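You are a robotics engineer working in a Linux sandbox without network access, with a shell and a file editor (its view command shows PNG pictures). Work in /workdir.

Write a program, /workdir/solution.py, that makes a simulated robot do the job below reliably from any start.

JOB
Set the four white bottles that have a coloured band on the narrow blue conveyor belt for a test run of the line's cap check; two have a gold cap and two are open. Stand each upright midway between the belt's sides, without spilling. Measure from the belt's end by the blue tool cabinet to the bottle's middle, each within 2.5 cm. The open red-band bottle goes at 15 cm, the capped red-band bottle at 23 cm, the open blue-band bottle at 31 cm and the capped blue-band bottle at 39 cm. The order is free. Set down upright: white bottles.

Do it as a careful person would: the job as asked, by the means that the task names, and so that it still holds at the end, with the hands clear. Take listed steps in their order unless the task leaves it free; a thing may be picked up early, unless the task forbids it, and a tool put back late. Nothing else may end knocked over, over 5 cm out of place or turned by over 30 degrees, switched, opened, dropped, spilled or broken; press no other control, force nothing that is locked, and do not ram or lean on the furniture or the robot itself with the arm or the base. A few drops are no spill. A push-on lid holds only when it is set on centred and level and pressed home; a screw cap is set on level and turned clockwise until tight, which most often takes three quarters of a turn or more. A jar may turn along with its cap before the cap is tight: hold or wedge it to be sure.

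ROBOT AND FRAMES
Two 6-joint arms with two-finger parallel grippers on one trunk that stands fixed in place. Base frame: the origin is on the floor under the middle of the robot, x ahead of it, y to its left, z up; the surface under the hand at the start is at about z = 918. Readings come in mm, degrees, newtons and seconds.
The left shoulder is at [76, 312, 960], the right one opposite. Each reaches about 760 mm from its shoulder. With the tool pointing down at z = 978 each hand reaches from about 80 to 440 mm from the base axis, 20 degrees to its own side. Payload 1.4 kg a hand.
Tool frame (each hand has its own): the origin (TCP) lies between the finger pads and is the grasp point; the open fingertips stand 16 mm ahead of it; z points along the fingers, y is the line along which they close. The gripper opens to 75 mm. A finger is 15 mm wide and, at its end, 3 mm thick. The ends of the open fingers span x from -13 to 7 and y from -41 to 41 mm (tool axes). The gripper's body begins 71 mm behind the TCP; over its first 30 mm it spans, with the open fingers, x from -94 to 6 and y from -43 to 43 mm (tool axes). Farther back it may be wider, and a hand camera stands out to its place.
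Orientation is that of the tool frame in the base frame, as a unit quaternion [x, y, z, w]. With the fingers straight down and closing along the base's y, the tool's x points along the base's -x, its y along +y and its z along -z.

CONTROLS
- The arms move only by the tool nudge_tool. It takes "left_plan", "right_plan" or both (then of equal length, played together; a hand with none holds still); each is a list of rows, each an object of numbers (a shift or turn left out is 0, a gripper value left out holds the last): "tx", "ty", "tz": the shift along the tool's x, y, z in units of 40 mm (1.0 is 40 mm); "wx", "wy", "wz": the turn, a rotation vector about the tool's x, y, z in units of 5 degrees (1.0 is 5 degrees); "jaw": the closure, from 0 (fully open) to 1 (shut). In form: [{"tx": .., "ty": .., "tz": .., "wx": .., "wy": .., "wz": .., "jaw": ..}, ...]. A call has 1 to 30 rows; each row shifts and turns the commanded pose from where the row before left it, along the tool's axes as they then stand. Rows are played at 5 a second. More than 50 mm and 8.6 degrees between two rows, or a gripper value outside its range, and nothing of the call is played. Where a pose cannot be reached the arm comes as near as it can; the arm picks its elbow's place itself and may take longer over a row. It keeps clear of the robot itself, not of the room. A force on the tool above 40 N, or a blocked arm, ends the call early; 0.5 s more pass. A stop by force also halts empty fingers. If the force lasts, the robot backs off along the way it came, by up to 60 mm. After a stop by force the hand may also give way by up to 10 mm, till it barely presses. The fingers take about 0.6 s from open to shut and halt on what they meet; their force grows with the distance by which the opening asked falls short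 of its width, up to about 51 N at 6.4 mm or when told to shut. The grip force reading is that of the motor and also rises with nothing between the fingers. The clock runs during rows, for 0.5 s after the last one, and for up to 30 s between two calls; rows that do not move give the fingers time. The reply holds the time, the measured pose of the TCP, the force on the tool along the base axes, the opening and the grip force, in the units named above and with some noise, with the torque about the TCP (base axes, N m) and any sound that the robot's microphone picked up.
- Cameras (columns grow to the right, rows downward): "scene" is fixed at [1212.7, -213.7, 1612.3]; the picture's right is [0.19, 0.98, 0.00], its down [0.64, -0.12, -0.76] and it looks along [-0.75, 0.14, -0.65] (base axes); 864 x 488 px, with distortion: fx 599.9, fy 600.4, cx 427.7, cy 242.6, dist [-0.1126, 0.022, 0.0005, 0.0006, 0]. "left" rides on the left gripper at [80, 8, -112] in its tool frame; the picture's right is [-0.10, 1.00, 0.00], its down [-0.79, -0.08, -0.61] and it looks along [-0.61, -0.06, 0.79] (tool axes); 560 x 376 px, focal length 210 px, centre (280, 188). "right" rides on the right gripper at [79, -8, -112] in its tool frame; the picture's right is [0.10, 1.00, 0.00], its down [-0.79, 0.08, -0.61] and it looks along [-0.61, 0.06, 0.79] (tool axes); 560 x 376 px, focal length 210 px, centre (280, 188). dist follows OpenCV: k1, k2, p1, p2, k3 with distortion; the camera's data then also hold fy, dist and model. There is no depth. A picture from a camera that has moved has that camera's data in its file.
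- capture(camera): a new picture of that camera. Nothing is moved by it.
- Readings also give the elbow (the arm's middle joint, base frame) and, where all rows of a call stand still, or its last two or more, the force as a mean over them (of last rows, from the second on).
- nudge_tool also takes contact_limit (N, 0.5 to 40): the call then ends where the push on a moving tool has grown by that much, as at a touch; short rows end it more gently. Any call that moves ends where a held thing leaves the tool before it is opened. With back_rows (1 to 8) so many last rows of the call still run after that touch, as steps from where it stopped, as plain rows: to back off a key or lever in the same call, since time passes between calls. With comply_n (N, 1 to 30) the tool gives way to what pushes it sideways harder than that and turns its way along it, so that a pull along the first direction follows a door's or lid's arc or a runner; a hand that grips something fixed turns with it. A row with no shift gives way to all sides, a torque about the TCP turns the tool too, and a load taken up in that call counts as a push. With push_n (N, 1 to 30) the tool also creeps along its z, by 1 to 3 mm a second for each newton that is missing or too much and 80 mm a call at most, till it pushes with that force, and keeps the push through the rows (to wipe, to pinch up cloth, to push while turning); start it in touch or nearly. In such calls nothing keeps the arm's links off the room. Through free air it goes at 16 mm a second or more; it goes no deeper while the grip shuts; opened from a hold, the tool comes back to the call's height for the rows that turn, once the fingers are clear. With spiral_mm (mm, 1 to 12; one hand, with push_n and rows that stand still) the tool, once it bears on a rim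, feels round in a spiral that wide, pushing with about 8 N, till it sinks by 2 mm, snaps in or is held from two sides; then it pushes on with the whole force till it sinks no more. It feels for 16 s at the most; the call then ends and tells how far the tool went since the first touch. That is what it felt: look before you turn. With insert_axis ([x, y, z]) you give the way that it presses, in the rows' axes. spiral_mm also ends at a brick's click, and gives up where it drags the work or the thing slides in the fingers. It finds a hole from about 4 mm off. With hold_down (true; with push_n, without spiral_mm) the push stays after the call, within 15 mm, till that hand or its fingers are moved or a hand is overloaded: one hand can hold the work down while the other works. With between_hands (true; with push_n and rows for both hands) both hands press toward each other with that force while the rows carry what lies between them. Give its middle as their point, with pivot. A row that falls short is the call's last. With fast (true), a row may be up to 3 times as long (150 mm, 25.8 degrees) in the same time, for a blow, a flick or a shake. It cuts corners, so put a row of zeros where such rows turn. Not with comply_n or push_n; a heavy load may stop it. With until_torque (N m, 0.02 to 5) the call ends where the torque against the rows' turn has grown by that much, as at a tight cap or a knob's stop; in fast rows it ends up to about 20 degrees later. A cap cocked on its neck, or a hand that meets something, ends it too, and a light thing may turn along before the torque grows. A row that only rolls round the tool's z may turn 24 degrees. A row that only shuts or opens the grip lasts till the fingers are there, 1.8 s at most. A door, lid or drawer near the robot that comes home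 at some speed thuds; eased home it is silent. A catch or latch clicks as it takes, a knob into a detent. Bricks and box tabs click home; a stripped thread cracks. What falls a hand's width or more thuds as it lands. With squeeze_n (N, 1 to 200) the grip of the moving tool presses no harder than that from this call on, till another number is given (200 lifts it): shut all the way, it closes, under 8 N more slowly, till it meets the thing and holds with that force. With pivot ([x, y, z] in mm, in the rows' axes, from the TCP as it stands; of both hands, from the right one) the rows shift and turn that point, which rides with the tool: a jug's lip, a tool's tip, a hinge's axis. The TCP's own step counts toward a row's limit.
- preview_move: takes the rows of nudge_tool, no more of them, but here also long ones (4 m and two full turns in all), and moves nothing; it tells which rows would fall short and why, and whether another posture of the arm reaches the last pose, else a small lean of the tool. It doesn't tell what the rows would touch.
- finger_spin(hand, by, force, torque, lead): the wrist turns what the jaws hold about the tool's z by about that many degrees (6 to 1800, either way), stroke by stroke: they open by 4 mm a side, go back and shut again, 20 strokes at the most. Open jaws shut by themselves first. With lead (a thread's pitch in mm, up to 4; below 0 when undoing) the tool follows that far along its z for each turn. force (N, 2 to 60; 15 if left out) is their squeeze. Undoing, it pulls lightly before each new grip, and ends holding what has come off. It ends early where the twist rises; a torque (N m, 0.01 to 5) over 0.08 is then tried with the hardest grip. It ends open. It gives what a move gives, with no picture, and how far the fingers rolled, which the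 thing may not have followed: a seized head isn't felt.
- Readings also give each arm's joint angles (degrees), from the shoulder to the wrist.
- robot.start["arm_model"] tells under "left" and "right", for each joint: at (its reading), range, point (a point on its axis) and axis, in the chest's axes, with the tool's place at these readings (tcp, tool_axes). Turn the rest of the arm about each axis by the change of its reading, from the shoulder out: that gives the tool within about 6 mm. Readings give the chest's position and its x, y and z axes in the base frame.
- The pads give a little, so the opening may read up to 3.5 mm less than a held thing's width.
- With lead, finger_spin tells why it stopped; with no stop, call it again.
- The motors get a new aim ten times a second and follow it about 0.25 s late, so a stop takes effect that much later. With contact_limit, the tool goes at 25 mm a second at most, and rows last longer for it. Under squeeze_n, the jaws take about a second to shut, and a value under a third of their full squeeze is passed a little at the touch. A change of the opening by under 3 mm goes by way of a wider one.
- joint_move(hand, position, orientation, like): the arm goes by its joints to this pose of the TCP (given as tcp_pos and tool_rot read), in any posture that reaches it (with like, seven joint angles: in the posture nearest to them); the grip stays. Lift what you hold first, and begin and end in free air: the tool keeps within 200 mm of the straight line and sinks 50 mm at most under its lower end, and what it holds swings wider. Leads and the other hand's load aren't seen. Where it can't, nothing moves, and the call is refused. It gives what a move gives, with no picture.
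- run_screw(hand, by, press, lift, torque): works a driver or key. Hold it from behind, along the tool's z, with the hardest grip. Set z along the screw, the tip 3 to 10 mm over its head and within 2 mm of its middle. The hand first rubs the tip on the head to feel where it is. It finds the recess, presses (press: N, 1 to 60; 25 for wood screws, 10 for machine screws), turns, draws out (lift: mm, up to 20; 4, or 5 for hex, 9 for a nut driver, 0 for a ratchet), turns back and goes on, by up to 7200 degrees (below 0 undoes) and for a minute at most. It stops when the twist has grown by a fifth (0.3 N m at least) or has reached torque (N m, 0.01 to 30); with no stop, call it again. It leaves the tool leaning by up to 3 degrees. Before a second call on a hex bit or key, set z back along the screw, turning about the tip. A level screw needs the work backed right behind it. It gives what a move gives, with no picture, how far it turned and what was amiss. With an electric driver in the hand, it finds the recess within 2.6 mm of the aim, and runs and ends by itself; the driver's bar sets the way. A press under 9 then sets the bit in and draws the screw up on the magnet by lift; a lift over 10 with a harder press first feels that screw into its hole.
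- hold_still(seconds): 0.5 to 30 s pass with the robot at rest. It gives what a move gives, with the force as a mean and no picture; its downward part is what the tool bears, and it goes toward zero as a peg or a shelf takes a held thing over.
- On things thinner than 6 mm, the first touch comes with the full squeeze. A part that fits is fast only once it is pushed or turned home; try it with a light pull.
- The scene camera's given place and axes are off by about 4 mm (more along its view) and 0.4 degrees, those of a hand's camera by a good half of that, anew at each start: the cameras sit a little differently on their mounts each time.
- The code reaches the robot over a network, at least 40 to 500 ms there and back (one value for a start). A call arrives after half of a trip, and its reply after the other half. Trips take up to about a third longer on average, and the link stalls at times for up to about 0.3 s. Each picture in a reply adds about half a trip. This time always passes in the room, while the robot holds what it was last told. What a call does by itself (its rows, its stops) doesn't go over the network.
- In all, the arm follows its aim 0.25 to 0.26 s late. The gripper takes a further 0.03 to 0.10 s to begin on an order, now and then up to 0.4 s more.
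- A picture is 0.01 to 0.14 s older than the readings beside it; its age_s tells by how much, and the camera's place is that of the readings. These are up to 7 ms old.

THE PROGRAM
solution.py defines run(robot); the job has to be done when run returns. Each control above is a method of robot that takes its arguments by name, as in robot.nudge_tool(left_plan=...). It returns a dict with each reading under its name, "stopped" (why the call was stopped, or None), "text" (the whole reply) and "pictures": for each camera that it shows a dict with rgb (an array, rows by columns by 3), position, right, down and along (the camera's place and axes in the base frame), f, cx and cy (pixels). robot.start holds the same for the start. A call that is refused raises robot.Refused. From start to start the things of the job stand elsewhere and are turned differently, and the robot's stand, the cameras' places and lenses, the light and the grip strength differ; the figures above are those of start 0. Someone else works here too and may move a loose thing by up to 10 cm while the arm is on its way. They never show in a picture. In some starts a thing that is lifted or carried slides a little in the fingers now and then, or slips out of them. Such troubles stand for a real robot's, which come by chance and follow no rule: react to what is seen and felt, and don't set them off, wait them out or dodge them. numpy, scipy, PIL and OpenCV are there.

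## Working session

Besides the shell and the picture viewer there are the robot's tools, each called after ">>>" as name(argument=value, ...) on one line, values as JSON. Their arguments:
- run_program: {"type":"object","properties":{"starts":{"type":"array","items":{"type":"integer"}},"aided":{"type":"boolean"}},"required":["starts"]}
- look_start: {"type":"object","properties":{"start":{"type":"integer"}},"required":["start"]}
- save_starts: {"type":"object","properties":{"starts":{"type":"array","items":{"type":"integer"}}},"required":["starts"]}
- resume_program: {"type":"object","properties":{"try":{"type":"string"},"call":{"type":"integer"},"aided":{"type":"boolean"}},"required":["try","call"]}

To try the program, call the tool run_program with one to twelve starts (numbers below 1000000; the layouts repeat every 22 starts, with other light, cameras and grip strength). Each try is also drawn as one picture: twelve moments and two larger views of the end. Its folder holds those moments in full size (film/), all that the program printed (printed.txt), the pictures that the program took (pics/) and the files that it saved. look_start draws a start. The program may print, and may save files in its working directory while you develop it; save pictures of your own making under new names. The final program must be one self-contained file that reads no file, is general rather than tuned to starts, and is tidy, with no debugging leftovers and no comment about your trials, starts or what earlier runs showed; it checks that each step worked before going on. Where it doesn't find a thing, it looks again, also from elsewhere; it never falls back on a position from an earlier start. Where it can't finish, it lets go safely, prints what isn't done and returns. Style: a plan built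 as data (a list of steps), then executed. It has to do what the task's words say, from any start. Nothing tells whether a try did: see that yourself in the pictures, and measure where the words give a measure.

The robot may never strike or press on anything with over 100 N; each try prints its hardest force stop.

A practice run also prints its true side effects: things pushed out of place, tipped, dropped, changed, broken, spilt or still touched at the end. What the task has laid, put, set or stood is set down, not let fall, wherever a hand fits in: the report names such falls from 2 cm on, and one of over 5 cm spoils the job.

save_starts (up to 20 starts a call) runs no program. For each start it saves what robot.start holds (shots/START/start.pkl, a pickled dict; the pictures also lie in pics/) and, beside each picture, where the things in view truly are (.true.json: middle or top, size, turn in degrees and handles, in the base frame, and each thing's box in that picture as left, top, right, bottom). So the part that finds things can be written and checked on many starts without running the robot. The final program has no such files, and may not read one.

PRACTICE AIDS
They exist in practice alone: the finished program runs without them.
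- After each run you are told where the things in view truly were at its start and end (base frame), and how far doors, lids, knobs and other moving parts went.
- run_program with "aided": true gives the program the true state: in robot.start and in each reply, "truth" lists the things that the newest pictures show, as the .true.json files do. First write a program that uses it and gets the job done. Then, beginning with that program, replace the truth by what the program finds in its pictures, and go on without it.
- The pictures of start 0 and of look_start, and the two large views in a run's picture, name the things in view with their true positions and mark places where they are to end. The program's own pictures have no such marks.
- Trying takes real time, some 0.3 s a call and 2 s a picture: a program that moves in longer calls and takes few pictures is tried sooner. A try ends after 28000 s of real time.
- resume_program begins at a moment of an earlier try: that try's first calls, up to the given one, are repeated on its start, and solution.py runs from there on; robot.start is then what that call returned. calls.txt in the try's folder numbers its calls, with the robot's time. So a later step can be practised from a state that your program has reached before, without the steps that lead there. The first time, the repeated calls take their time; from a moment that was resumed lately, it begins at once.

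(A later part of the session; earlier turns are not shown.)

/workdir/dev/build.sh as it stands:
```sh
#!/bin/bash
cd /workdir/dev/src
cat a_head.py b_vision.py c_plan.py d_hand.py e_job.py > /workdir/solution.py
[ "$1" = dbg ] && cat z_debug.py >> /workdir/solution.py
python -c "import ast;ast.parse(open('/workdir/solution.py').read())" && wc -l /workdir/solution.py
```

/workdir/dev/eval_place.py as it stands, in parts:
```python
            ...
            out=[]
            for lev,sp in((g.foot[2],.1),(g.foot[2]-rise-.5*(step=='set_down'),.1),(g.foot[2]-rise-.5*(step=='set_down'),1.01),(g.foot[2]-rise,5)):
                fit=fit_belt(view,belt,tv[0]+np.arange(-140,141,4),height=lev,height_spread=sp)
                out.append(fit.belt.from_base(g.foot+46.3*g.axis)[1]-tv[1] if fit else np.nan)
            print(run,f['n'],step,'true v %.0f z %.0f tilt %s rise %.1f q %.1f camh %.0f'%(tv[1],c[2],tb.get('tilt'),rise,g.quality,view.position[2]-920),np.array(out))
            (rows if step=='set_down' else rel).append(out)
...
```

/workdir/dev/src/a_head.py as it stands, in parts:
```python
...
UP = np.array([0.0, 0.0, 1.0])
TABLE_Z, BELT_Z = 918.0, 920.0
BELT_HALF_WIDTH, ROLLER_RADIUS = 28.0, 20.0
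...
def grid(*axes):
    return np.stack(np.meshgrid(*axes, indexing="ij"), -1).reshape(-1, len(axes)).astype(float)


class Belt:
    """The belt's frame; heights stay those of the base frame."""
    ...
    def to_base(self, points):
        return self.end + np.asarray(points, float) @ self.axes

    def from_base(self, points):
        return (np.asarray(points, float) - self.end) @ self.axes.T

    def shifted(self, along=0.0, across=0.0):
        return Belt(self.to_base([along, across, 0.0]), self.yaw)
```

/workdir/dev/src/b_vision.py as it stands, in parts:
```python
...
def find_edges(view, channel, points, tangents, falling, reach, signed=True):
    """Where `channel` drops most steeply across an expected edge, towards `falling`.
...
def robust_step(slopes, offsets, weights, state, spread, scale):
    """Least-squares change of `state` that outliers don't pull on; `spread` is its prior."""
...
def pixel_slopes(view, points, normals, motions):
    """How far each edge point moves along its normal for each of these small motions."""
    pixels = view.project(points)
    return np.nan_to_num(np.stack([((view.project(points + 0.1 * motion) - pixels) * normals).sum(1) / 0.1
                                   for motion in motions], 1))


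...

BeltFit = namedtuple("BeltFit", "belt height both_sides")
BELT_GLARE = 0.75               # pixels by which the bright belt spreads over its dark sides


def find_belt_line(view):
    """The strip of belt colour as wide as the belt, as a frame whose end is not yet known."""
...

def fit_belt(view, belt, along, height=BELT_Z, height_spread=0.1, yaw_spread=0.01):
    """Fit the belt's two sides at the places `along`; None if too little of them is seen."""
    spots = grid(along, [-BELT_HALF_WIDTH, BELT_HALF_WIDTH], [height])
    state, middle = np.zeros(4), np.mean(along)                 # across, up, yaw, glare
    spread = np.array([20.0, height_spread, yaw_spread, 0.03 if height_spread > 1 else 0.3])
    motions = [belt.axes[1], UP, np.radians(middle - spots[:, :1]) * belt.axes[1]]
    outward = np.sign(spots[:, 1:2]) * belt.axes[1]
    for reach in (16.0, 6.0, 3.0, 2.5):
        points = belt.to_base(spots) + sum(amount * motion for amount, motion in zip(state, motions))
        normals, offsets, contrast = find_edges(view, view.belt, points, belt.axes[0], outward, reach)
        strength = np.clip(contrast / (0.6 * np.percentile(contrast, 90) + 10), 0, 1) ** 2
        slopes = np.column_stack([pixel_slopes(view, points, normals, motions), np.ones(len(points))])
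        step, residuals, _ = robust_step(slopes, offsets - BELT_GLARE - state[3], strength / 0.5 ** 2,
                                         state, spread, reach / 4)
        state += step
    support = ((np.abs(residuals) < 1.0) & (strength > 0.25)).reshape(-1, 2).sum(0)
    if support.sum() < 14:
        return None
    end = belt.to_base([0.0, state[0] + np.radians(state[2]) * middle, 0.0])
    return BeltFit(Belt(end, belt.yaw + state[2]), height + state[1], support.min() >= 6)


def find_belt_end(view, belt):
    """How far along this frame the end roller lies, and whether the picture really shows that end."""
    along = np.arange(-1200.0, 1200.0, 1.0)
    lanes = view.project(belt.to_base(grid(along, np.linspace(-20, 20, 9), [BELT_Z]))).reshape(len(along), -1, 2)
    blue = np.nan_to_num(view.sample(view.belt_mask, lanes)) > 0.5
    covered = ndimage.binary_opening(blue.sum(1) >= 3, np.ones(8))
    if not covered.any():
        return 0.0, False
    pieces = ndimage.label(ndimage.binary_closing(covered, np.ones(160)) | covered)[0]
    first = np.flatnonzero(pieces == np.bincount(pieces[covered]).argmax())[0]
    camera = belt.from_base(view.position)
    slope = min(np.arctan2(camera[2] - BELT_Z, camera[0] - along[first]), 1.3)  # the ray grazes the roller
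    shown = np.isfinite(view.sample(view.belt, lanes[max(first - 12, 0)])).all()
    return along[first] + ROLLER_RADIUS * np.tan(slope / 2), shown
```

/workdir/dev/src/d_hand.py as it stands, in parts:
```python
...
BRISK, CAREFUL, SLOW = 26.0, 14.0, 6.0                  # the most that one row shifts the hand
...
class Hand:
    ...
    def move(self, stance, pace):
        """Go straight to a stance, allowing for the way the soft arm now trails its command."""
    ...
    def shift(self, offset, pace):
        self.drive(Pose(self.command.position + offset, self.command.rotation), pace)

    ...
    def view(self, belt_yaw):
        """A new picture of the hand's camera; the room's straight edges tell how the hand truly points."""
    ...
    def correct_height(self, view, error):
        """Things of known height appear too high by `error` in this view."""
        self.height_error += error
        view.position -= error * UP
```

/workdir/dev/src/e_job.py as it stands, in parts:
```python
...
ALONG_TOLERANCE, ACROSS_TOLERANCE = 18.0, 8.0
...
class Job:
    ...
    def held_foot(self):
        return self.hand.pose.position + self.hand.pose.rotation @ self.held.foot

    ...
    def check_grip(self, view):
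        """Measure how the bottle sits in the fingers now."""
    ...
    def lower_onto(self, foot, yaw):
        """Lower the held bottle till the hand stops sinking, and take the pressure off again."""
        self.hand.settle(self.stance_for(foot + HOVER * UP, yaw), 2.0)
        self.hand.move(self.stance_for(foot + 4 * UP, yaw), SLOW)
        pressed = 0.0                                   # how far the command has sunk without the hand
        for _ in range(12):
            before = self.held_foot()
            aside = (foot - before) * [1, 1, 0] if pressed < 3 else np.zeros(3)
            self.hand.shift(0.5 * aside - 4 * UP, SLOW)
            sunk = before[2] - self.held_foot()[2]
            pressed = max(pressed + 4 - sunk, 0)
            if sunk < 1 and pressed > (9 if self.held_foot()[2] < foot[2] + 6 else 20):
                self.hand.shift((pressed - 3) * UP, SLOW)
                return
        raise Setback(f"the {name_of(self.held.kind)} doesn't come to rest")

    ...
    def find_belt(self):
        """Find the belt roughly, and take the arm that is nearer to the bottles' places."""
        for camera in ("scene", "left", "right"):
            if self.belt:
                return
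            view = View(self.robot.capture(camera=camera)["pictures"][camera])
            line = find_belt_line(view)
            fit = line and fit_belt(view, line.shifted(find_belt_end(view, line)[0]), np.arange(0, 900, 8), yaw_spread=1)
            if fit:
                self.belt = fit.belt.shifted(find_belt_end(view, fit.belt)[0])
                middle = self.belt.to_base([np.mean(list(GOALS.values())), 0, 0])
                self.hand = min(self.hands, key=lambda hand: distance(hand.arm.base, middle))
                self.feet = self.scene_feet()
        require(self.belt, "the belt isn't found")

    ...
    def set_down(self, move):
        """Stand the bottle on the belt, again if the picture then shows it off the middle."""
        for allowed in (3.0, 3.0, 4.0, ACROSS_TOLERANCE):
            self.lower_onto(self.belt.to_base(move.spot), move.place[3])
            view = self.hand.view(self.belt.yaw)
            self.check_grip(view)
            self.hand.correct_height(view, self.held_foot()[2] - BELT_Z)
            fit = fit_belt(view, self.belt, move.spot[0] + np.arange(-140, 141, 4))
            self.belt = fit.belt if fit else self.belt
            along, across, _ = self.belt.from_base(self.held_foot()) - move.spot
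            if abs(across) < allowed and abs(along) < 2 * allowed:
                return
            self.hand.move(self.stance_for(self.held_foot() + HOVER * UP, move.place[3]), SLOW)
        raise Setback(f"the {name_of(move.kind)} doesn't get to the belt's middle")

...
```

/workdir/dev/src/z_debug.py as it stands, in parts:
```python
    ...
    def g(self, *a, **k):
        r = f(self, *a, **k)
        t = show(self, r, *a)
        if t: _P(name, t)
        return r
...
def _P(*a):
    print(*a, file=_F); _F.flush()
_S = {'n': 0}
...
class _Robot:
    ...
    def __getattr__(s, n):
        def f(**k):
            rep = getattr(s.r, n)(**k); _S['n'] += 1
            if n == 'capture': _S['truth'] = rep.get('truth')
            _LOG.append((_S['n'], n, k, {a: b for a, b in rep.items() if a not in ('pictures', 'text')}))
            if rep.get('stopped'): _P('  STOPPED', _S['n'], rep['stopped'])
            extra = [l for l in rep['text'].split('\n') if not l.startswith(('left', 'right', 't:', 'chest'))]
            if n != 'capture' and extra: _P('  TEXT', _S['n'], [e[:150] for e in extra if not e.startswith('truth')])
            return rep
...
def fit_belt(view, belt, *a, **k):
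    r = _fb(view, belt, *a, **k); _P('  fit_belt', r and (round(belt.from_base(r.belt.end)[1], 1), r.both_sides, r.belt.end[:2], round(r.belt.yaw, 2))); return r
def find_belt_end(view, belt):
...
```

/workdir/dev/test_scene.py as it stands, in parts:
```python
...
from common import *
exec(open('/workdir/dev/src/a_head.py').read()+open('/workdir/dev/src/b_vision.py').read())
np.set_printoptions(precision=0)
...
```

```bash
cd /workdir; python - <<'E'
p='dev/src/b_vision.py';s=open(p).read()
old=s[s.index('def fit_belt('):s.index('def find_belt_end(')]
new='''def fit_belt(view, belt, along, yaw_spread=0.01):
    """The frame that fits the belt's two sides at the places `along`; None if too little of them is seen."""
    spots = grid(along, [-BELT_HALF_WIDTH, BELT_HALF_WIDTH], [BELT_Z])
    facing = spots[:, 1] * (belt.from_base(view.position)[1] - spots[:, 1]) > 0
    spots[facing, 2] = TABLE_Z                                  # the belt's flank shows on this side
    state, middle = np.zeros(3), np.mean(along)                 # across, yaw, glare
    spread = np.array([20.0, yaw_spread, 0.3])
    motions = [belt.axes[1], np.radians(middle - spots[:, :1]) * belt.axes[1]]
    outward = np.sign(spots[:, 1:2]) * belt.axes[1]
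    for reach in (16.0, 6.0, 3.0, 2.5):
        points = belt.to_base(spots) + state[0] * motions[0] + state[1] * motions[1]
        normals, offsets, contrast = find_edges(view, view.belt, points, belt.axes[0], outward, reach)
        strength = np.clip(contrast / (0.6 * np.percentile(contrast, 90) + 10), 0, 1) ** 2
        slopes = np.column_stack([pixel_slopes(view, points, normals, motions), np.ones(len(points))])
        step, residuals, _ = robust_step(slopes, offsets - state[2], strength / 0.5 ** 2, state, spread, reach / 4)
        state += step
    if ((np.abs(residuals) < 1.0) & (strength > 0.25)).sum() < 14:
        return None
    DBG.append(state[2])
    return Belt(belt.to_base([0.0, state[0] + np.radians(state[1]) * middle, 0.0]), belt.yaw + state[1])


'''
s=s.replace(old,new)
s=s.replace('''BeltFit = namedtuple("BeltFit", "belt height both_sides")
BELT_GLARE = 0.75               # pixels by which the bright belt spreads over its dark sides


''','DBG=[]\n')
open(p,'w').write(s)
p='dev/eval_place.py';s=open(p).read()
old=s[s.index("            for lev,sp in"):s.index("            print(run")]
new='''            view.position-=UP*(g.foot[2]-rise-.5*(step=='set_down')-920)
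            fit=fit_belt(view,belt,tv[0]+np.arange(-140,141,4))
            out=[fit.from_base(g.foot+46.3*g.axis)[1]-tv[1],DBG[-1]] if fit else [np.nan]*2
'''
s=s.replace(old,new);open(p,'w').write(s)
E
python dev/eval_place.py 006_start0 007_start1 007_start2 007_start6 | awk 'NR%3==0 || /^\[/'
```

```text
006_start0 96 set_down true v -2 z 967 tilt 1 rise 0.2 q 0.8 camh 45 [ 0.6 -0.1]
006_start0 180 set_down true v -3 z 967 tilt 2 rise 0.2 q 0.9 camh 47 [ 0.6 -0. ]
006_start0 240 set_down true v 6 z 967 tilt 2 rise 0.3 q 0.8 camh 46 [-0.2 -0.5]
006_start0 291 release true v 1 z 966 tilt 0 rise 0.0 q 0.8 camh 86 [-0.4  0. ]
006_start0 351 set_down true v 0 z 967 tilt 1 rise 0.2 q 1.0 camh 42 [ 0.9 -1.2]
007_start1 50 set_down true v -1 z 967 tilt 1 rise 0.2 q 0.9 camh 42 [ 0.3 -0.6]
007_start1 78 set_down true v -1 z 967 tilt 1 rise 0.2 q 0.8 camh 43 [ 1.3 -0.4]
007_start1 137 set_down true v 2 z 967 tilt 2 rise 0.3 q 0.8 camh 39 [ 1.3 -0.7]
007_start1 162 release true v 2 z 966 tilt 0 rise 0.0 q 1.0 camh 87 [-0.6 -0.6]
007_start1 250 set_down true v 1 z 967 tilt 2 rise 0.0 q 0.9 camh 41 [-0.1 -0.8]
007_start1 281 set_down true v 5 z 967 tilt 1 rise 0.2 q 0.9 camh 43 [ 0.9 -0.7]
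007_start2 59 set_down true v 4 z 969 tilt 2 rise 1.8 q 0.9 camh 56 [ 0.3 -0.6]
007_start2 116 set_down true v 0 z 967 tilt 1 rise 0.2 q 0.9 camh 49 [ 0.2 -0.6]
007_start2 174 set_down true v 3 z 967 tilt 1 rise 0.0 q 0.9 camh 39 [ 0.4 -0.8]
007_start2 224 release true v 3 z 966 tilt 0 rise 0.0 q 1.0 camh 101 [-0.4 -0.4]
007_start6 71 set_down true v -2 z 967 tilt 1 rise 0.2 q 0.8 camh 47 [ 1.5 -0.4]
007_start6 126 set_down true v -2 z 967 tilt 2 rise 0.6 q 0.8 camh 44 [ 1.5 -0.4]
007_start6 184 set_down true v 0 z 967 tilt 1 rise 0.0 q 1.0 camh 40 [ 1.1 -1.1]
007_start6 216 set_down true v 4 z 967 tilt 0 rise 0.4 q 1.0 camh 36 [ 2.9 -0.8]
007_start6 270 set_down true v 4 z 967 tilt 2 rise 0.6 q 0.7 camh 38 [ 3.9 -0.4]
[ 1.  -0.6] [0.9 0.3]
[-0.3 -0.3] [0.8 0.3]
```

```bash
cd /workdir; python - <<'E'
p='dev/src/b_vision.py';s=open(p).read()
s=s.replace("    spots[facing, 2] = TABLE_Z                                  # the belt's flank shows on this side\n","    spots[facing, 2] -= BELT_FLANK\n")
s=s.replace("    DBG.append(state[2])\n","")
s=s.replace("DBG=[]\n",'''BELT_FLANK = 1.5                # how much of its thickness the belt shows on the side that faces a camera


''')
open(p,'w').write(s)
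p='dev/eval_place.py';s=open(p).read()
s=s.replace("DBG[-1]","0");open(p,'w').write(s)
p='dev/src/e_job.py';s=open(p).read()
s=s.replace("self.belt = fit.belt.shifted(find_belt_end(view, fit.belt)[0])","self.belt = fit.shifted(find_belt_end(view, fit)[0])")
s=s.replace("                self.belt = fit.belt\n","                self.belt = fit\n")
s=s.replace('''        """Lower the held bottle till the hand stops sinking, and take the pressure off again."""''','''        """Lower the held bottle till the hand stops sinking, and take the pressure off again.

        Gives the height above the surface to which that brings the middle of the bottle's foot.
        """''')
s=s.replace('''                self.hand.shift((pressed - 3) * UP, SLOW)
                return
''','''                lowest = self.held_foot()[2]
                self.hand.shift((pressed - 3) * UP, SLOW)
                return self.held_foot()[2] - lowest + 0.5
''')
old=s[s.index("        for allowed in (3.0, 3.0, 4.0"):s.index("            along, across, _ = self.belt.from_base(self.held_foot()) - move.spot")]
new='''        for allowed in (3.5, 3.5, 4.5, ACROSS_TOLERANCE - 2):
            height = self.lower_onto(self.belt.to_base(move.spot), move.place[3])
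            view = self.hand.view(self.belt.yaw)
            self.check_grip(view)
            self.hand.correct_height(view, self.held_foot()[2] - height - BELT_Z)
            self.belt = fit_belt(view, self.belt, move.spot[0] + np.arange(-140, 141, 4)) or self.belt
'''
s=s.replace(old,new)
open(p,'w').write(s)
p='dev/src/z_debug.py';s=open(p).read()
s=s.replace("r and (round(belt.from_base(r.belt.end)[1], 1), r.both_sides, r.belt.end[:2], round(r.belt.yaw, 2))","r and f'{belt.from_base(r.end)[1]:.1f} {r.end[:2]} {r.yaw:.2f}'")
s=s.replace("            extra = [l for l","            if any('out of reach' in a for a in rep): _P('  REACH', _S['n'], [b for a, b in rep.items() if 'out of reach' in a])\n            extra = [l for l")
open(p,'w').write(s)
E
python dev/eval_place.py 006_start0 007_start1 007_start2 007_start6 | tail -2; dev/build.sh dbg; grep -n "fit_belt\|\.belt\b" dev/test_scene.py | head
```

```text
[0.2 0. ] [0.8 0. ]
[-0.7  0. ] [0.7 0. ]
1228 /workdir/solution.py
13:    f=fit_belt(view,b,np.arange(0,900,8.),yaw_spread=1)
15:    b=f.belt
```

>>> run_program(starts=[3,4,19,5,8,13], aided=true)

```text
start 3: the program ran to its end; ended at 437 s after 259 calls; force stops 0; side effects: none; picture: runs/008_start3/film.png
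truly, at the start (base frame, mm): sample bottle middle [570.0, -403.0, 964.0], turned -22.0 degrees; belt's tail end top [680.0, -290.0, 920.0], turned -180.0 degrees; sample bottle middle [402.0, -269.0, 964.0], turned -52.0 degrees; reject bottle middle [373.0, -204.0, 964.0], turned -50.0 degrees; reject bottle middle [440.0, -170.0, 964.0], turned -85.0 degrees; inspection lamp switch middle [500.0, -562.0, 951.0], turned to 0.0 degrees (shut 0.0, open 90.0); microfibre cloth middle [549.0, 499.0, 893.0]; gold cap middle [402.0, -269.0, 1007.0], turned -52.0 degrees; gold cap middle [373.0, -204.0, 1007.0], turned -50.0 degrees
truly, at the end (base frame, mm): sample bottle middle [570.0, -403.0, 964.0], turned -22.0 degrees; belt's tail end top [680.0, -290.0, 920.0], turned -180.0 degrees; sample bottle middle [402.0, -269.0, 964.0], turned -52.0 degrees; reject bottle middle [373.0, -204.0, 964.0], turned -50.0 degrees; reject bottle middle [440.0, -170.0, 964.0], turned -85.0 degrees; gold cap middle [402.0, -269.0, 1007.0], turned -52.0 degrees; gold cap middle [373.0, -204.0, 1007.0], turned -50.0 degrees; stop gate middle [622.0, -456.0, 981.0], turned to 0.0 degrees (shut 0.0, open 90.0); microfibre cloth middle [549.0, 499.0, 893.0]; inspection lamp switch middle [500.0, -562.0, 951.0], turned to 0.0 degrees (shut 0.0, open 90.0); direction switch middle [805.0, -335.0, 986.0], turned to 0.0 degrees (shut 0.0, open 90.0); speed dial middle [805.0, -425.0, 986.0], turned to 45.0 degrees (shut 0.0, open 90.0); main switch middle [805.0, -60.0, 985.0], turned to 90.0 degrees (shut 0.0, open 90.0)
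truly, parts that move: inspection lamp switch turns from 0 (shut) to 90 (open) degrees: 0 at the start, 0 to 0 on the way, 0 at the end; stop gate turns from 0 (shut) to 90 (open) degrees: 0 at the start, 0 to 0 on the way, 0 at the end; main switch turns from 0 (shut) to 90 (open) degrees: 90 at the start, 90 to 90 on the way, 90 at the end; direction switch turns from 0 (shut) to 90 (open) degrees: 0 at the start, 0 to 0 on the way, 0 at the end; speed dial turns from 0 (shut) to 90 (open) degrees: 45 at the start, 45 to 45 on the way, 45 at the end
Looking again, as the open red-band bottle isn't where it was.
Looking again, as the open red-band bottle isn't where it was.
Looking again, as the open red-band bottle isn't where it was.
Looking again, as the open red-band bottle isn't where it was.
Looking again, as the open red-band bottle isn't where it was.
Looking again, as the open red-band bottle isn't where it was.
Looking again, as the open red-band bottle isn't where it was.
Looking again, as the open red-band bottle isn't where it was.
Looking again, as the open red-band bottle isn't where it was.
Looking again, as the open red-band bottle isn't where it was.
NOT DONE: the open red-band bottle at 15 cm.
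NOT DONE: the capped red-band bottle at 23 cm.
NOT DONE: the open blue-band bottle at 31 cm.
NOT DONE: the capped blue-band bottle at 39 cm.
calls 259 cpu 128

start 4: the program ran to its end; ended at 360 s after 232 calls; force stops 0; side effects: none; picture: runs/008_start4/film.png
truly, at the start (base frame, mm): sample bottle middle [443.0, 141.0, 964.0], turned -154.0 degrees; belt's tail end top [680.0, 210.0, 920.0], turned -180.0 degrees; sample bottle middle [369.0, 175.0, 964.0], turned -95.0 degrees; reject bottle middle [325.0, 283.0, 964.0], turned 134.0 degrees; reject bottle middle [458.0, 414.0, 964.0], turned 100.0 degrees; gold cap middle [325.0, 283.0, 1007.0], turned 134.0 degrees; gold cap middle [369.0, 175.0, 1007.0], turned -95.0 degrees; tester hood middle [463.0, -420.0, 1046.0], turned to -0.0 degrees (shut 0.0, open 95.0); sample rack middle [370.0, -625.0, 933.0], turned -180.0 degrees; lab beaker middle [550.0, -615.0, 965.0], turned -180.0 degrees; stop gate middle [622.0, 44.0, 981.0], turned to 0.0 degrees (shut 0.0, open 90.0); inspection lamp switch middle [500.0, -62.0, 951.0], turned to 0.0 degrees (shut 0.0, open 90.0); white bottle middle [677.0, -452.0, 966.0], turned 103.0 degrees; check scale middle [480.0, -820.0, 927.0], turned 90.0 degrees
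truly, at the end (base frame, mm): sample bottle middle [677.0, 195.0, 966.0], turned -130.0 degrees; belt's tail end top [680.0, 210.0, 920.0], turned -180.0 degrees; sample bottle middle [682.0, 115.0, 966.0], turned -108.0 degrees; reject bottle middle [680.0, 276.0, 966.0], turned 156.0 degrees; reject bottle middle [680.0, 356.0, 966.0], turned 59.0 degrees; tester hood middle [463.0, -420.0, 1046.0], turned to -0.0 degrees (shut 0.0, open 95.0); sample rack middle [370.0, -625.0, 933.0], turned -180.0 degrees; gold cap middle [680.0, 276.0, 1009.0], turned 156.0 degrees; gold cap middle [682.0, 115.0, 1009.0], turned -108.0 degrees; stop gate middle [622.0, 44.0, 981.0], turned to 0.0 degrees (shut 0.0, open 90.0); lab beaker middle [550.0, -615.0, 965.0], turned -180.0 degrees; inspection lamp switch middle [500.0, -62.0, 951.0], turned to 0.0 degrees (shut 0.0, open 90.0); direction switch middle [805.0, 165.0, 986.0], turned to 0.0 degrees (shut 0.0, open 90.0); main switch middle [805.0, 440.0, 985.0], turned to 90.0 degrees (shut 0.0, open 90.0); speed dial middle [805.0, 75.0, 986.0], turned to 45.0 degrees (shut 0.0, open 90.0); check scale middle [480.0, -820.0, 927.0], turned 90.0 degrees
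truly, parts that move: tester hood turns from 0 (shut) to 95 (open) degrees: -0 at the start, -0 to -0 on the way, -0 at the end; stop gate turns from 0 (shut) to 90 (open) degrees: 0 at the start, 0 to 0 on the way, 0 at the end; inspection lamp switch turns from 0 (shut) to 90 (open) degrees: 0 at the start, 0 to 0 on the way, 0 at the end; main switch turns from 0 (shut) to 90 (open) degrees: 90 at the start, 90 to 90 on the way, 90 at the end; direction switch turns from 0 (shut) to 90 (open) degrees: 0 at the start, 0 to 0 on the way, 0 at the end; emergency stop slides from 0 (shut) to 8 (open) mm: 0 at the start, 0 to 0 on the way, 0 at the end; speed dial turns from 0 (shut) to 90 (open) degrees: 45 at the start, 45 to 45 on the way, 45 at the end; test button slides from 0 (shut) to 4 (open) mm: -0 at the start, -0 to -0 on the way, -0 at the end
Done: the open red-band bottle at 15 cm.
Done: the capped red-band bottle at 23 cm.
Done: the open blue-band bottle at 31 cm.
Done: the capped blue-band bottle at 39 cm.
calls 232 cpu 49

start 19: the program ran to its end; ended at 495 s after 266 calls; force stops 0; side effects: none; picture: runs/008_start19/film.png
truly, at the start (base frame, mm): sample bottle middle [484.0, -311.0, 964.0], turned -133.0 degrees; belt's tail end top [730.0, -140.0, 920.0], turned -180.0 degrees; sample bottle middle [431.0, -221.0, 964.0], turned -126.0 degrees; reject bottle middle [381.0, -154.0, 964.0], turned -106.0 degrees; reject bottle middle [479.0, 15.0, 964.0], turned 108.0 degrees; gold cap middle [431.0, -221.0, 1007.0], turned -126.0 degrees; inspection lamp switch middle [550.0, -412.0, 951.0], turned to 0.0 degrees (shut 0.0, open 90.0); gold cap middle [381.0, -154.0, 1007.0], turned -106.0 degrees; tester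 hood middle [513.0, -770.0, 1046.0], turned to -0.0 degrees (shut 0.0, open 95.0)
truly, at the end (base frame, mm): sample bottle middle [731.0, -149.0, 966.0], turned -85.0 degrees; belt's tail end top [730.0, -140.0, 920.0], turned -180.0 degrees; sample bottle middle [728.0, -226.0, 966.0], turned -162.0 degrees; reject bottle middle [731.0, -76.0, 966.0], turned -82.0 degrees; reject bottle middle [725.0, -6.0, 966.0], turned 95.0 degrees; stop gate middle [672.0, -306.0, 981.0], turned to 0.0 degrees (shut 0.0, open 90.0); inspection lamp switch middle [550.0, -412.0, 951.0], turned to 0.0 degrees (shut 0.0, open 90.0); gold cap middle [728.0, -226.0, 1009.0], turned -162.0 degrees; gold cap middle [731.0, -76.0, 1009.0], turned -82.0 degrees; direction switch middle [855.0, -185.0, 986.0], turned to 0.0 degrees (shut 0.0, open 90.0)
truly, parts that move: inspection lamp switch turns from 0 (shut) to 90 (open) degrees: 0 at the start, 0 to 0 on the way, 0 at the end; tester hood turns from 0 (shut) to 95 (open) degrees: -0 at the start, -0 to -0 on the way, -0 at the end; stop gate turns from 0 (shut) to 90 (open) degrees: 0 at the start, 0 to 0 on the way, 0 at the end; direction switch turns from 0 (shut) to 90 (open) degrees: 0 at the start, 0 to 0 on the way, 0 at the end; main switch turns from 0 (shut) to 90 (open) degrees: 90 at the start, 90 to 90 on the way, 90 at the end; emergency stop slides from 0 (shut) to 8 (open) mm: 0 at the start, 0 to 0 on the way, 0 at the end; carton belt switch turns from 0 (shut) to 90 (open) degrees: 0 at the start, 0 to 0 on the way, 0 at the end; counter reset button slides from 0 (shut) to 4 (open) mm: -0 at the start, -0 to -0 on the way, -0 at the end
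Looking again, as there is no clear way.
Done: the open red-band bottle at 15 cm.
Done: the capped red-band bottle at 23 cm.
Done: the open blue-band bottle at 31 cm.
Done: the capped blue-band bottle at 39 cm.
calls 266 cpu 66

start 5: the program ran to its end; ended at 594 s after 327 calls; force stops 0; side effects: none; picture: runs/008_start5/film.png
truly, at the start (base frame, mm): sample bottle middle [337.0, -585.0, 964.0], turned 95.0 degrees; belt's tail end top [559.0, -615.0, 920.0], turned 135.0 degrees; sample bottle middle [431.0, -407.0, 964.0], turned 89.0 degrees; reject bottle middle [396.0, -274.0, 964.0], turned -51.0 degrees; reject bottle middle [502.0, -358.0, 964.0], turned -8.0 degrees; gold cap middle [431.0, -407.0, 1007.0], turned 89.0 degrees; inspection lamp switch middle [239.0, -680.0, 951.0], turned to 0.0 degrees (shut 0.0, open 90.0); gold cap middle [396.0, -274.0, 1007.0], turned -51.0 degrees; stop gate middle [400.0, -692.0, 981.0], turned to 0.0 degrees (shut 0.0, open 90.0)
truly, at the end (base frame, mm): sample bottle middle [560.0, -615.0, 966.0], turned 95.0 degrees; belt's tail end top [559.0, -615.0, 920.0], turned 135.0 degrees; sample bottle middle [501.0, -670.0, 966.0], turned -68.0 degrees; reject bottle middle [606.0, -564.0, 966.0], turned -70.0 degrees; reject bottle middle [663.0, -509.0, 966.0], turned -34.0 degrees; gold cap middle [501.0, -670.0, 1009.0], turned -68.0 degrees; gold cap middle [606.0, -564.0, 1009.0], turned -70.0 degrees; stop gate middle [400.0, -692.0, 981.0], turned to 0.0 degrees (shut 0.0, open 90.0); inspection lamp switch middle [239.0, -680.0, 951.0], turned to 0.0 degrees (shut 0.0, open 90.0); direction switch middle [615.0, -735.0, 986.0], turned to 0.0 degrees (shut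 0.0, open 90.0); speed dial middle [552.0, -799.0, 986.0], turned to 45.0 degrees (shut 0.0, open 90.0); main switch middle [810.0, -541.0, 985.0], turned to 90.0 degrees (shut 0.0, open 90.0); jog button middle [699.0, -776.0, 982.0], slid to -0.0 (shut 0.0, open 4.0); counter reset button middle [745.0, -730.0, 982.0], slid to -0.0 (shut 0.0, open 4.0); stop button middle [653.0, -822.0, 982.0], slid to -0.0 (shut 0.0, open 4.0)
truly, parts that move: inspection lamp switch turns from 0 (shut) to 90 (open) degrees: 0 at the start, 0 to 0 on the way, 0 at the end; stop gate turns from 0 (shut) to 90 (open) degrees: 0 at the start, 0 to 0 on the way, 0 at the end; direction switch turns from 0 (shut) to 90 (open) degrees: 0 at the start, 0 to 0 on the way, 0 at the end; main switch turns from 0 (shut) to 90 (open) degrees: 90 at the start, 90 to 90 on the way, 90 at the end; speed dial turns from 0 (shut) to 90 (open) degrees: 45 at the start, 45 to 45 on the way, 45 at the end; carton belt switch turns from 0 (shut) to 90 (open) degrees: 0 at the start, 0 to 0 on the way, 0 at the end; counter reset button slides from 0 (shut) to 4 (open) mm: -0 at the start, -0 to -0 on the way, -0 at the end; jog button slides from 0 (shut) to 4 (open) mm: -0 at the start, -0 to -0 on the way, -0 at the end
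Looking again, as the fingers haven't shut well on the capped blue-band bottle.
Done: the open red-band bottle at 15 cm.
Done: the capped red-band bottle at 23 cm.
Done: the open blue-band bottle at 31 cm.
Done: the capped blue-band bottle at 39 cm.
calls 327 cpu 72

start 8: the program ran to its end; ended at 410 s after 229 calls; force stops 0; side effects: none; picture: runs/008_start8/film.png
truly, at the start (base frame, mm): sample bottle middle [517.0, 228.0, 964.0], turned 62.0 degrees; belt's tail end top [680.0, 410.0, 920.0], turned -180.0 degrees; sample bottle middle [417.0, 398.0, 964.0], turned 39.0 degrees; reject bottle middle [389.0, 466.0, 964.0], turned -126.0 degrees; reject bottle middle [465.0, 578.0, 964.0], turned 9.0 degrees; gold cap middle [417.0, 398.0, 1007.0], turned 39.0 degrees; sample rack middle [370.0, -425.0, 933.0], turned -180.0 degrees; gold cap middle [389.0, 466.0, 1007.0], turned -126.0 degrees; inspection lamp switch middle [500.0, 138.0, 951.0], turned to 0.0 degrees (shut 0.0, open 90.0); check scale middle [480.0, -620.0, 927.0], turned 90.0 degrees; lab beaker middle [550.0, -415.0, 965.0], turned -180.0 degrees; stop gate middle [622.0, 244.0, 981.0], turned to 0.0 degrees (shut 0.0, open 90.0); tester hood middle [463.0, -220.0, 1046.0], turned to -0.0 degrees (shut 0.0, open 95.0); red reject tray middle [440.0, -830.0, 935.0], turned 180.0 degrees; gold cap middle [678.0, -477.0, 1009.0], turned 93.0 degrees; gold cap middle [678.0, -432.0, 1009.0], turned 34.0 degrees
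truly, at the end (base frame, mm): sample bottle middle [683.0, 401.0, 966.0], turned 95.0 degrees; belt's tail end top [680.0, 410.0, 920.0], turned -180.0 degrees; sample bottle middle [681.0, 320.0, 966.0], turned -5.0 degrees; reject bottle middle [681.0, 476.0, 966.0], turned -60.0 degrees; reject bottle middle [679.0, 560.0, 966.0], turned 38.0 degrees; sample rack middle [370.0, -425.0, 933.0], turned -180.0 degrees; stop gate middle [622.0, 244.0, 981.0], turned to 0.0 degrees (shut 0.0, open 90.0); gold cap middle [681.0, 320.0, 1009.0], turned -5.0 degrees; gold cap middle [681.0, 476.0, 1009.0], turned -60.0 degrees; check scale middle [480.0, -620.0, 927.0], turned 90.0 degrees; inspection lamp switch middle [500.0, 138.0, 951.0], turned to 0.0 degrees (shut 0.0, open 90.0); lab beaker middle [550.0, -415.0, 965.0], turned -180.0 degrees; tester hood middle [463.0, -220.0, 1046.0], turned to -0.0 degrees (shut 0.0, open 95.0); direction switch middle [805.0, 365.0, 986.0], turned to 0.0 degrees (shut 0.0, open 90.0); speed dial middle [805.0, 275.0, 986.0], turned to 45.0 degrees (shut 0.0, open 90.0); red reject tray middle [440.0, -830.0, 935.0], turned 180.0 degrees
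truly, parts that move: inspection lamp switch turns from 0 (shut) to 90 (open) degrees: 0 at the start, 0 to 0 on the way, 0 at the end; stop gate turns from 0 (shut) to 90 (open) degrees: 0 at the start, 0 to 0 on the way, 0 at the end; tester hood turns from 0 (shut) to 95 (open) degrees: -0 at the start, -0 to -0 on the way, -0 at the end; direction switch turns from 0 (shut) to 90 (open) degrees: 0 at the start, 0 to 0 on the way, 0 at the end; main switch turns from 0 (shut) to 90 (open) degrees: 90 at the start, 90 to 90 on the way, 90 at the end; speed dial turns from 0 (shut) to 90 (open) degrees: 45 at the start, 45 to 45 on the way, 45 at the end; emergency stop slides from 0 (shut) to 8 (open) mm: 0 at the start, 0 to 0 on the way, 0 at the end; carton belt switch turns from 0 (shut) to 90 (open) degrees: 0 at the start, 0 to 0 on the way, 0 at the end
Done: the open red-band bottle at 15 cm.
Done: the capped red-band bottle at 23 cm.
Done: the open blue-band bottle at 31 cm.
Done: the capped blue-band bottle at 39 cm.
calls 229 cpu 48

start 13: the program ran to its end; ended at 401 s after 257 calls; force stops 0; side effects: none; picture: runs/008_start13/film.png
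truly, at the start (base frame, mm): sample bottle middle [601.0, 260.0, 964.0], turned 127.0 degrees; belt's tail end top [615.0, 559.0, 920.0], turned -135.0 degrees; sample bottle middle [465.0, 221.0, 964.0], turned 3.0 degrees; reject bottle middle [375.0, 309.0, 964.0], turned 143.0 degrees; reject bottle middle [351.0, 513.0, 964.0], turned -57.0 degrees; gold cap middle [375.0, 309.0, 1007.0], turned 143.0 degrees; gold cap middle [465.0, 221.0, 1007.0], turned 3.0 degrees
truly, at the end (base frame, mm): sample bottle middle [625.0, 552.0, 966.0], turned -167.0 degrees; belt's tail end top [615.0, 559.0, 920.0], turned -135.0 degrees; sample bottle middle [680.0, 495.0, 966.0], turned 20.0 degrees; reject bottle middle [567.0, 607.0, 966.0], turned 179.0 degrees; reject bottle middle [513.0, 663.0, 966.0], turned -74.0 degrees; gold cap middle [567.0, 607.0, 1009.0], turned 179.0 degrees; gold cap middle [680.0, 495.0, 1009.0], turned 20.0 degrees; stop gate middle [692.0, 400.0, 981.0], turned to 0.0 degrees (shut 0.0, open 90.0); main switch middle [541.0, 810.0, 985.0], turned to 90.0 degrees (shut 0.0, open 90.0); direction switch middle [735.0, 615.0, 986.0], turned to 0.0 degrees (shut 0.0, open 90.0); inspection lamp switch middle [680.0, 239.0, 951.0], turned to 0.0 degrees (shut 0.0, open 90.0); speed dial middle [799.0, 552.0, 986.0], turned to 45.0 degrees (shut 0.0, open 90.0); carton belt switch middle [687.0, 786.0, 986.0], turned to 0.0 degrees (shut 0.0, open 90.0); emergency stop middle [595.0, 863.0, 1005.0], slid to 0.0 (shut 0.0, open 8.0); counter reset button middle [730.0, 745.0, 982.0], slid to -0.0 (shut 0.0, open 4.0)
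truly, parts that move: stop gate turns from 0 (shut) to 90 (open) degrees: 0 at the start, 0 to 0 on the way, 0 at the end; main switch turns from 0 (shut) to 90 (open) degrees: 90 at the start, 90 to 90 on the way, 90 at the end; emergency stop slides from 0 (shut) to 8 (open) mm: 0 at the start, 0 to 0 on the way, 0 at the end; direction switch turns from 0 (shut) to 90 (open) degrees: 0 at the start, 0 to 0 on the way, 0 at the end; carton belt switch turns from 0 (shut) to 90 (open) degrees: 0 at the start, 0 to 0 on the way, 0 at the end; counter reset button slides from 0 (shut) to 4 (open) mm: -0 at the start, -0 to -0 on the way, -0 at the end; speed dial turns from 0 (shut) to 90 (open) degrees: 45 at the start, 45 to 45 on the way, 45 at the end; jog button slides from 0 (shut) to 4 (open) mm: -0 at the start, -0 to -0 on the way, -0 at the end
Done: the open red-band bottle at 15 cm.
Done: the capped red-band bottle at 23 cm.
Done: the open blue-band bottle at 31 cm.
Done: the capped blue-band bottle at 39 cm.
calls 257 cpu 49
```

```bash
cd /workdir; ls runs/008_start3 runs/008_start3/film | head -30; grep -n -v "^drive" runs/008_start3/trace.txt | sed -n 1,48p | cut -c1-260
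```

```text
runs/008_start3:
calls.txt
film
film.png
log.pkl
pics
printed.txt
solution.py
trace.txt

runs/008_start3/film:
00_0s.png
01_24s.png
02_52s.png
03_93s.png
04_131s.png
05_177s.png
06_217s.png
07_281s.png
08_338s.png
09_386s.png
10_407s.png
11_437s.png
1:== find_belt
2:  end -5.7 True [684.   -0.3]
3:  fit_belt 4.0 [680.   -0.3] -90.07
4:  end 0.4 True [680.   -0.7]
5:standing_bottles #2 ro [169.3 239.7 918. ] q0.7 g0.0 d0.1 e[-0.3 -0.1  0.3] | bo [402.5 109.6 918. ] q0.7 g0.0 d0.1 e[0.  0.1 0.3]
6:== free_hand
7:  REACH 3 ['row 11 (row 11: joint 4 at its end (1 is at the shoulder); short by 6.0 mm and 3.0 degrees)']
9:== find_bottles
13:view #8 twist [1.5 2.2 0.6] herr 0.0
14:standing_bottles #8 rc [200.3 307.9 926.1] q0.9 g1.0 d1.6 e[-3.4  1.1  8.4] | bo [402.2 102.9 923.9] q0.8 g0.0 d2.1 e[-0.2 -6.7  6.2] | bc [265.9 278.2 925.9] q0.8 g1.0 d1.6 e[-2.8  0.5  8.2]
15:standing_bottles #9 bo [402.4 109.5 918. ] q0.8 g0.0 d0.1 e[-0.1 -0.   0.3] | bc [268.4 277.7 918. ] q0.8 g1.0 d0.1 e[-0.3 -0.   0.3]
18:view #12 twist [1.8 2.6 0.6] herr 3.8
19:standing_bottles #12 rc [201.  310.9 924.3] q0.9 g1.0 d1.4 e[-2.7  4.1  6.6] | bo [402.2 110.4 923.3] q1.0 g0.0 d1.2 e[-0.3  0.9  5.6] | bc [266.4 281.4 924. ] q0.9 g1.0 d1.1 e[-2.3  3.7  6.3]
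20:standing_bottles #13 rc [202.1 303.9 918. ] q0.8 g1.0 d0.1 e[-1.6 -2.8  0.3] | ro [168.  236.6 918. ] q0.7 g0.0 d0.1 e[-1.7 -3.2  0.3] | bo [401.  106.4 918. ] q0.8 g0.0 d0.1 e[-1.4 -3.1  0.3] | bc [267.1 274.6 918. ] q0.8 g1.0 d0.1 e[-1.6 -3.1  0.3]
21:== measure_belt
24:view #16 twist [1.2 2.6 0.5] herr 7.7
25:standing_bottles #16 
26:  fit_belt -0.1 [680.1  -0.7] -90.07
27:  end -7.9 True [680.1   7.2]
30:view #19 twist [1.1 2.6 0.5] herr 7.7
31:standing_bottles #19 bo [404.3 113.3 920.1] q0.9 g0.0 d0.9 e[1.8 3.7 2.4]
32:  fit_belt 1.9 [678.1  -0.7] -90.06
33:  end -7.2 True [678.2   6.5]
34:== approach ro (85.0, 0.0) [ 436.4 -167.6 1003.    29.4   37.5] [ 678.  -140.1 1005.    14.5   37.5] [147.  -0. 920.]
37:standing_bottles #22 rc [208.9 309.  918. ] q0.8 g1.0 d0.1 e[-2.3  4.1  0.3] | bo [407.9 111.4 918. ] q0.8 g0.0 d0.1 e[-2.1  3.7  0.3] | bc [273.9 279.6 918. ] q0.8 g1.0 d0.1 e[-2.3  3.7  0.3]
38:view #23 twist [1.1 2.8 1.2] herr 8.8
39:standing_bottles #23 rc [210.2 310.2 919.8] q0.6 g1.0 d0.5 e[-1.   5.3  2.1] | bo [410.5 110.5 920.4] q0.8 g0.0 d0.6 e[0.5 2.8 2.7]
43:== grasp
44:view #27 twist [1.  2.7 1.2] herr 10.6
45:standing_bottles #27 
46:view #28 twist [1.  2.7 1.2] herr 10.6
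47:standing_bottles #28 
48:!! SETBACK the open red-band bottle isn't where it was
49:== find_belt
50:== free_hand
52:== find_bottles
56:view #34 twist [1.3 2.3 0.6] herr 10.6
57:standing_bottles #34 rc [210.5 307.  917.2] q0.8 g1.0 d1.5 e[-0.7  2.1 -0.5] | bo [411.3 108.  917.6] q0.9 g0.0 d1.9 e[ 1.3  0.4 -0.1] | bc [275.9 278.5 918. ] q0.8 g1.0 d1.5 e[-0.2  2.7  0.3]
58:standing_bottles #35 ro [174.6 241.9 918. ] q0.5 g1.0 d0.1 e[-2.5  4.   0.3] | bo [407.9 111.4 918. ] q0.8 g0.0 d0.1 e[-2.1  3.7  0.3] | bc [273.9 279.6 918. ] q0.8 g1.0 d0.1 e[-2.3  3.7  0.3]
59:== measure_belt
63:view #39 twist [1.5 2.6 0.7] herr 10.4
64:standing_bottles #39 
65:  fit_belt 3.3 [674.9   6.9] -90.07
66:  end 0.2 True [674.9   6.6]
69:view #42 twist [1.1 2.7 0.6] herr 10.4
70:standing_bottles #42 bo [411.1 108.5 918. ] q0.9 g0.0 d0.9 e[1.1 4.1 0.3]
71:  fit_belt -0.8 [675.7   6.9] -90.06
72:  end 3.0 True [675.7   3.9]
```

```bash
cd /workdir; grep -n -B14 -A14 "SETBACK" runs/008_start19/trace.txt | cut -c1-240; echo; grep -n -B22 -A8 "SETBACK" runs/008_start5/trace.txt | cut -c1-240; grep -h REACH runs/008*/trace.txt | cut -c1-200
```

```text
196-drive #126 t241.2 at [ 372.9  307.3 1000.5] [11.6 15.6] lag [ 1.4  4.8 -5.2] [-0.2  1.1  0.2] gap 75.1
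197-view #127 twist [-1.  -2.6  1.3] herr -11.3
198-standing_bottles #127 ro [152.4   2.  920. ] q1.0 g0.0 d0.1 e[ -8.  -17.6   0.3] | rc [217.   -0.3 920. ] q0.8 g1.0 d0.2 e[-13.4 -14.3   0.3] | bo [462.9 247.1 918.4] q1.0 g0.0 d0.0 e[ -1.2 -15.2   0.7] | bc [372.4 301.  918.4] q1.0 g1.
199-drive #128 t243.9 at [ 372.7  301.2 1002.9] [11.5 14.9] lag [ 1.8  5.  -5.3] [-0.  1. -0.] gap 75.1
200-view #129 twist [-1.  -2.6  1.3] herr -10.9
201-standing_bottles #129 ro [154.5   2.1 919.6] q1.0 g0.0 d0.1 e[ -6.  -17.5  -0.1] | rc [214.4   0.1 919.5] q0.7 g1.0 d0.2 e[-16.1 -13.8  -0.2] | bo [464.  247.1 917.9] q1.0 g0.1 d0.0 e[ -0.2 -15.2   0.2] | bc [373.2 300.7 917.9] q1.0 g1.
202-shut gap 26.7
203-== lift
204-drive #131 t251.6 at [ 372.6  301.3 1027.5] [11.5 16.7] lag [  1.7   5.1 -15.7] [-0.1  2.8 -0.2] gap 26.7 foot [373.7 303.5 942.6]
205-standing_bottles #132 ro [158.3   8.  920. ] q1.0 g0.0 d0.1 e[ -2.2 -11.6   0.3] | rc [228.1   1.7 920. ] q0.9 g1.0 d0.1 e[ -2.3 -12.3   0.3] | bo [464.7 250.4 918. ] q1.0 g0.0 d0.1 e[  0.6 -11.8   0.3]
206-view #133 twist [-1.  -2.5  1.3] herr -10.9
207-standing_bottles #133 ro [154.1   3.2 920.4] q1.0 g0.0 d0.2 e[ -6.4 -16.4   0.7] | bo [463.3 247.5 918.3] q0.8 g0.0 d0.1 e[ -0.8 -14.7   0.6]
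208-check_grip foot_t [83.1  0.7 21.4] h 85.8 pitch 14.8 axis [1.7 1.3] at [372.9 304.8 941.5] e[  0.  -12.   -0.2] tilt2
209-== carry
210:!! SETBACK there is no clear way
211-== find_belt
212-== free_hand
213-drive #134 t256.4 at [ 373.1  303.1 1021.4] [11.4 15.1] lag [  1.3   4.  -13.1] [ 0.   3.1 -0.2] gap 26.7 foot [372.6 304.2 935.7]
214-drive #135 t258.3 at [ 373.7  305.1 1012.7] [11.4 14.1] lag [ 1.5  5.  -8.1] [ 0.2  2.4 -0.1] gap 26.7 foot [372.8 304.7 927. ]
215-drive #136 t259.9 at [ 373.8  304.6 1009.1] [11.4 14.1] lag [ 1.6  4.5 -7.7] [ 0.2  2.4 -0.1] gap 26.7 foot [372.9 304.2 923.4]
216-drive #137 t261.5 at [ 373.4  304.9 1005.8] [11.5 14. ] lag [ 1.2  4.5 -7. ] [ 0.1  2.3 -0.2] gap 26.7 foot [372.6 304.4 920.1]
217-drive #138 t263.0 at [ 373.6  304.3 1004.1] [11.4 13.4] lag [ 1.2  3.7 -4.7] [ 0.2  1.8 -0.1] gap 26.7 foot [372.6 303.  918.4]
218-drive #139 t264.6 at [ 373.2  302.9 1004.2] [11.3 12.6] lag [ 0.8  2.3 -0.6] [ 0.3  0.9 -0.1] gap 26.7 foot [372.  300.3 918.5]
219-drive #140 t266.1 at [ 372.8  301.3 1004. ] [11.5 11.7] lag [0.5 0.7 3.2] [ 0.1  0.  -0. ] gap 26.7 foot [371.2 297.4 918.4]
220-drive #141 t267.9 at [ 373.3  302.3 1004.3] [11.4 12.3] lag [ 0.9  1.7 -4.9] [ 0.2  0.6 -0.1] gap 26.7 foot [371.9 299.3 918.6]
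221-drive #143 t272.0 at [ 381.5  342.8 1033.4] [11.6 10.9] lag [ 0.5 -1.9  4.2] [ 0.1 -0.8  0. ] gap 59.7
222-drive #144 t274.4 at [ 381.8  344.7 1075.3] [11.6 12. ] lag [ 0.8  0.  -4.5] [0.  0.3 0. ] gap 59.7
223-== find_bottles
224-drive #146 t278.1 at [ 382.2  386.3 1092.6] [14.  22.7] lag [ 2.1  0.2 -3.2] [0.4 0.4 0.1] gap 74.7

350-  fit_belt 0.2 [ 776.3 -410.9] -134.96
351-  end 4.9 True [ 772.8 -414.3]
352-== approach bc (85.0, -5.0) [ 508.2 -678.3 1005.   -20.    45. ] [ 497.8 -683.4 1005.   -71.5   45. ] [387.  -0. 920.]
353-drive #223 t407.7 at [ 335.9  105.9 1089. ] [-23.7  52.1] lag [-1.3  2.8  3.4] [ 0.4 -0.6 -0.1] gap 74.7
354-drive #224 t409.9 at [ 404.5   63.4 1061.4] [-20.1  55. ] lag [-0.2  1.9  5.7] [ 0.8 -0.6 -0.4] gap 74.7
355-standing_bottles #225 ro [137.8   5.1 920. ] q1.0 g0.0 d0.1 e[-6.9 -5.8  0.3] | rc [216.7   7.1 920. ] q0.7 g1.0 d0.1 e[-7.1 -5.2  0.3]
356-view #226 twist [ 0.1  3.7 -1.7] herr 3.5
357-standing_bottles #226 ro [151.2  -1.2 920.2] q1.0 g0.0 d0.8 e[  6.6 -12.1   0.5] | rc [230.9   1.1 920.6] q1.0 g1.0 d0.8 e[  7.1 -11.2   0.9] | bo [300.9  -2.  921. ] q1.0 g0.2 d0.8 e[  8.4 -10.9   1.3] | bc [377.3  -3.5 921. ] q1.0 g1.
358-drive #227 t414.1 at [ 403.8   57.1 1044.1] [-20.1  54.9] lag [ 0.6  1.  -8.3] [-0.2  1.5  0.4] gap 74.7
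359-drive #228 t416.6 at [ 398.3   40.2 1052.9] [-19.9  44.5] lag [ 0.6 -0.7 -5.4] [ 0.   1.  -0.2] gap 74.7
360-== grasp
361-view #229 twist [ 0.1  3.9 -1.4] herr 4.1
362-standing_bottles #229 rc [230.3   1.9 923.3] q1.0 g1.0 d0.5 e[  6.5 -10.5   3.6] | ro [150.9  -0.1 923.1] q1.0 g0.0 d0.5 e[  6.3 -11.    3.4] | bc [377.3  -2.5 923.9] q1.0 g1.0 d0.4 e[  8.5 -10.    4.2] | bo [301.   -1.  923.9] q1.0 g0.
363-drive #230 t420.2 at [ 382.9    9.1 1018.1] [-19.8  43.9] lag [2.8 3.7 4.7] [-0.1 -0.1 -0.4] gap 74.7
364-view #231 twist [ 0.2  3.7 -1.3] herr 7.6
365-standing_bottles #231 rc [227.9   2.9 920.2] q1.0 g1.0 d0.3 e[ 4.1 -9.4  0.5] | ro [148.    1.  920.1] q0.9 g0.0 d0.3 e[ 3.3 -9.8  0.4] | bo [298.2  -0.8 920.3] q1.0 g0.0 d0.3 e[ 5.7 -9.6  0.6] | bc [374.9  -2.2 920.4] q1.0 g1.0 d0.2 e[
366-drive #232 t423.1 at [ 376.4    0.6 1005.3] [-20.   44.6] lag [2.1 2.  5. ] [-0.1 -0.5 -0.4] gap 74.7
367-drive #233 t424.7 at [ 376.3    1.  1005. ] [-20.2  44.8] lag [1.4 0.6 5. ] [ 0.  -0.7 -0.3] gap 74.7
368-drive #234 t426.4 at [ 376.5    1.2 1004.8] [-20.1  44.9] lag [ 0.8 -0.6  4.8] [ 0.1 -0.7 -0.3] gap 74.7
369-view #235 twist [ 0.1  3.7 -1.3] herr 7.8
370-standing_bottles #235 rc [228.1   2.9 920.2] q1.0 g1.0 d0.2 e[ 4.2 -9.4  0.5] | ro [148.1   1.1 920.2] q0.9 g0.0 d0.3 e[ 3.4 -9.8  0.5] | bc [374.9  -2.4 920. ] q1.0 g1.0 d0.2 e[ 6.1 -9.9  0.3] | bo [298.1  -0.8 920.1] q1.0 g0.0 d0.2 e[
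371-shut gap 33.3
372:!! SETBACK the fingers haven't shut well on the capped blue-band bottle
373-== find_belt
374-== free_hand
375-drive #237 t433.7 at [ 376.6    5.9 1031.8] [-20.2  46.2] lag [ 1.   4.  -3.2] [-0.1  0.5  0.2] gap 33.3 foot [375.1   4.2 947. ]
376-drive #238 t436.7 at [ 378.2    5.4 1016.8] [-33.7  47.7] lag [  2.5   3.6 -18.2] [-0.5  2.9 -0.1] gap 33.3 foot [378.1   5.6 932. ]
377-view #239 twist [ 0.9  3.9 -2.1] herr 7.9
378-standing_bottles #239 rc [228.5   1.1 920.3] q1.0 g1.0 d0.3 e[  4.6 -11.2   0.6] | ro [149.3  -0.7 920.3] q1.0 g0.0 d0.3 e[  4.6 -11.5   0.6] | bo [298.6  -2.2 920.5] q1.0 g0.0 d0.3 e[  6.2 -11.1   0.8]
379-check_grip foot_t [54.1  0.3 62.1] h 82.2 pitch 45.1 axis [ 2.7 -1. ] at [379.1   3.8 934.1] e[ 7.5 -9.3 -0.6] tilt3
380-drive #240 t439.5 at [ 375.7    3.  1024.9] [-38.2  45.1] lag [  2.5   3.3 -17.9] [-0.1  2.9 -0.2] gap 33.3 foot [375.2  -2.5 942.7]
  REACH 3 ['row 11 (row 11: joint 4 at its end (1 is at the shoulder); short by 6.0 mm and 3.0 degrees)']
```

```bash
cd /workdir; python dev/replay.py 008_start3 8 12 23 27
```

```text
(no output)
```

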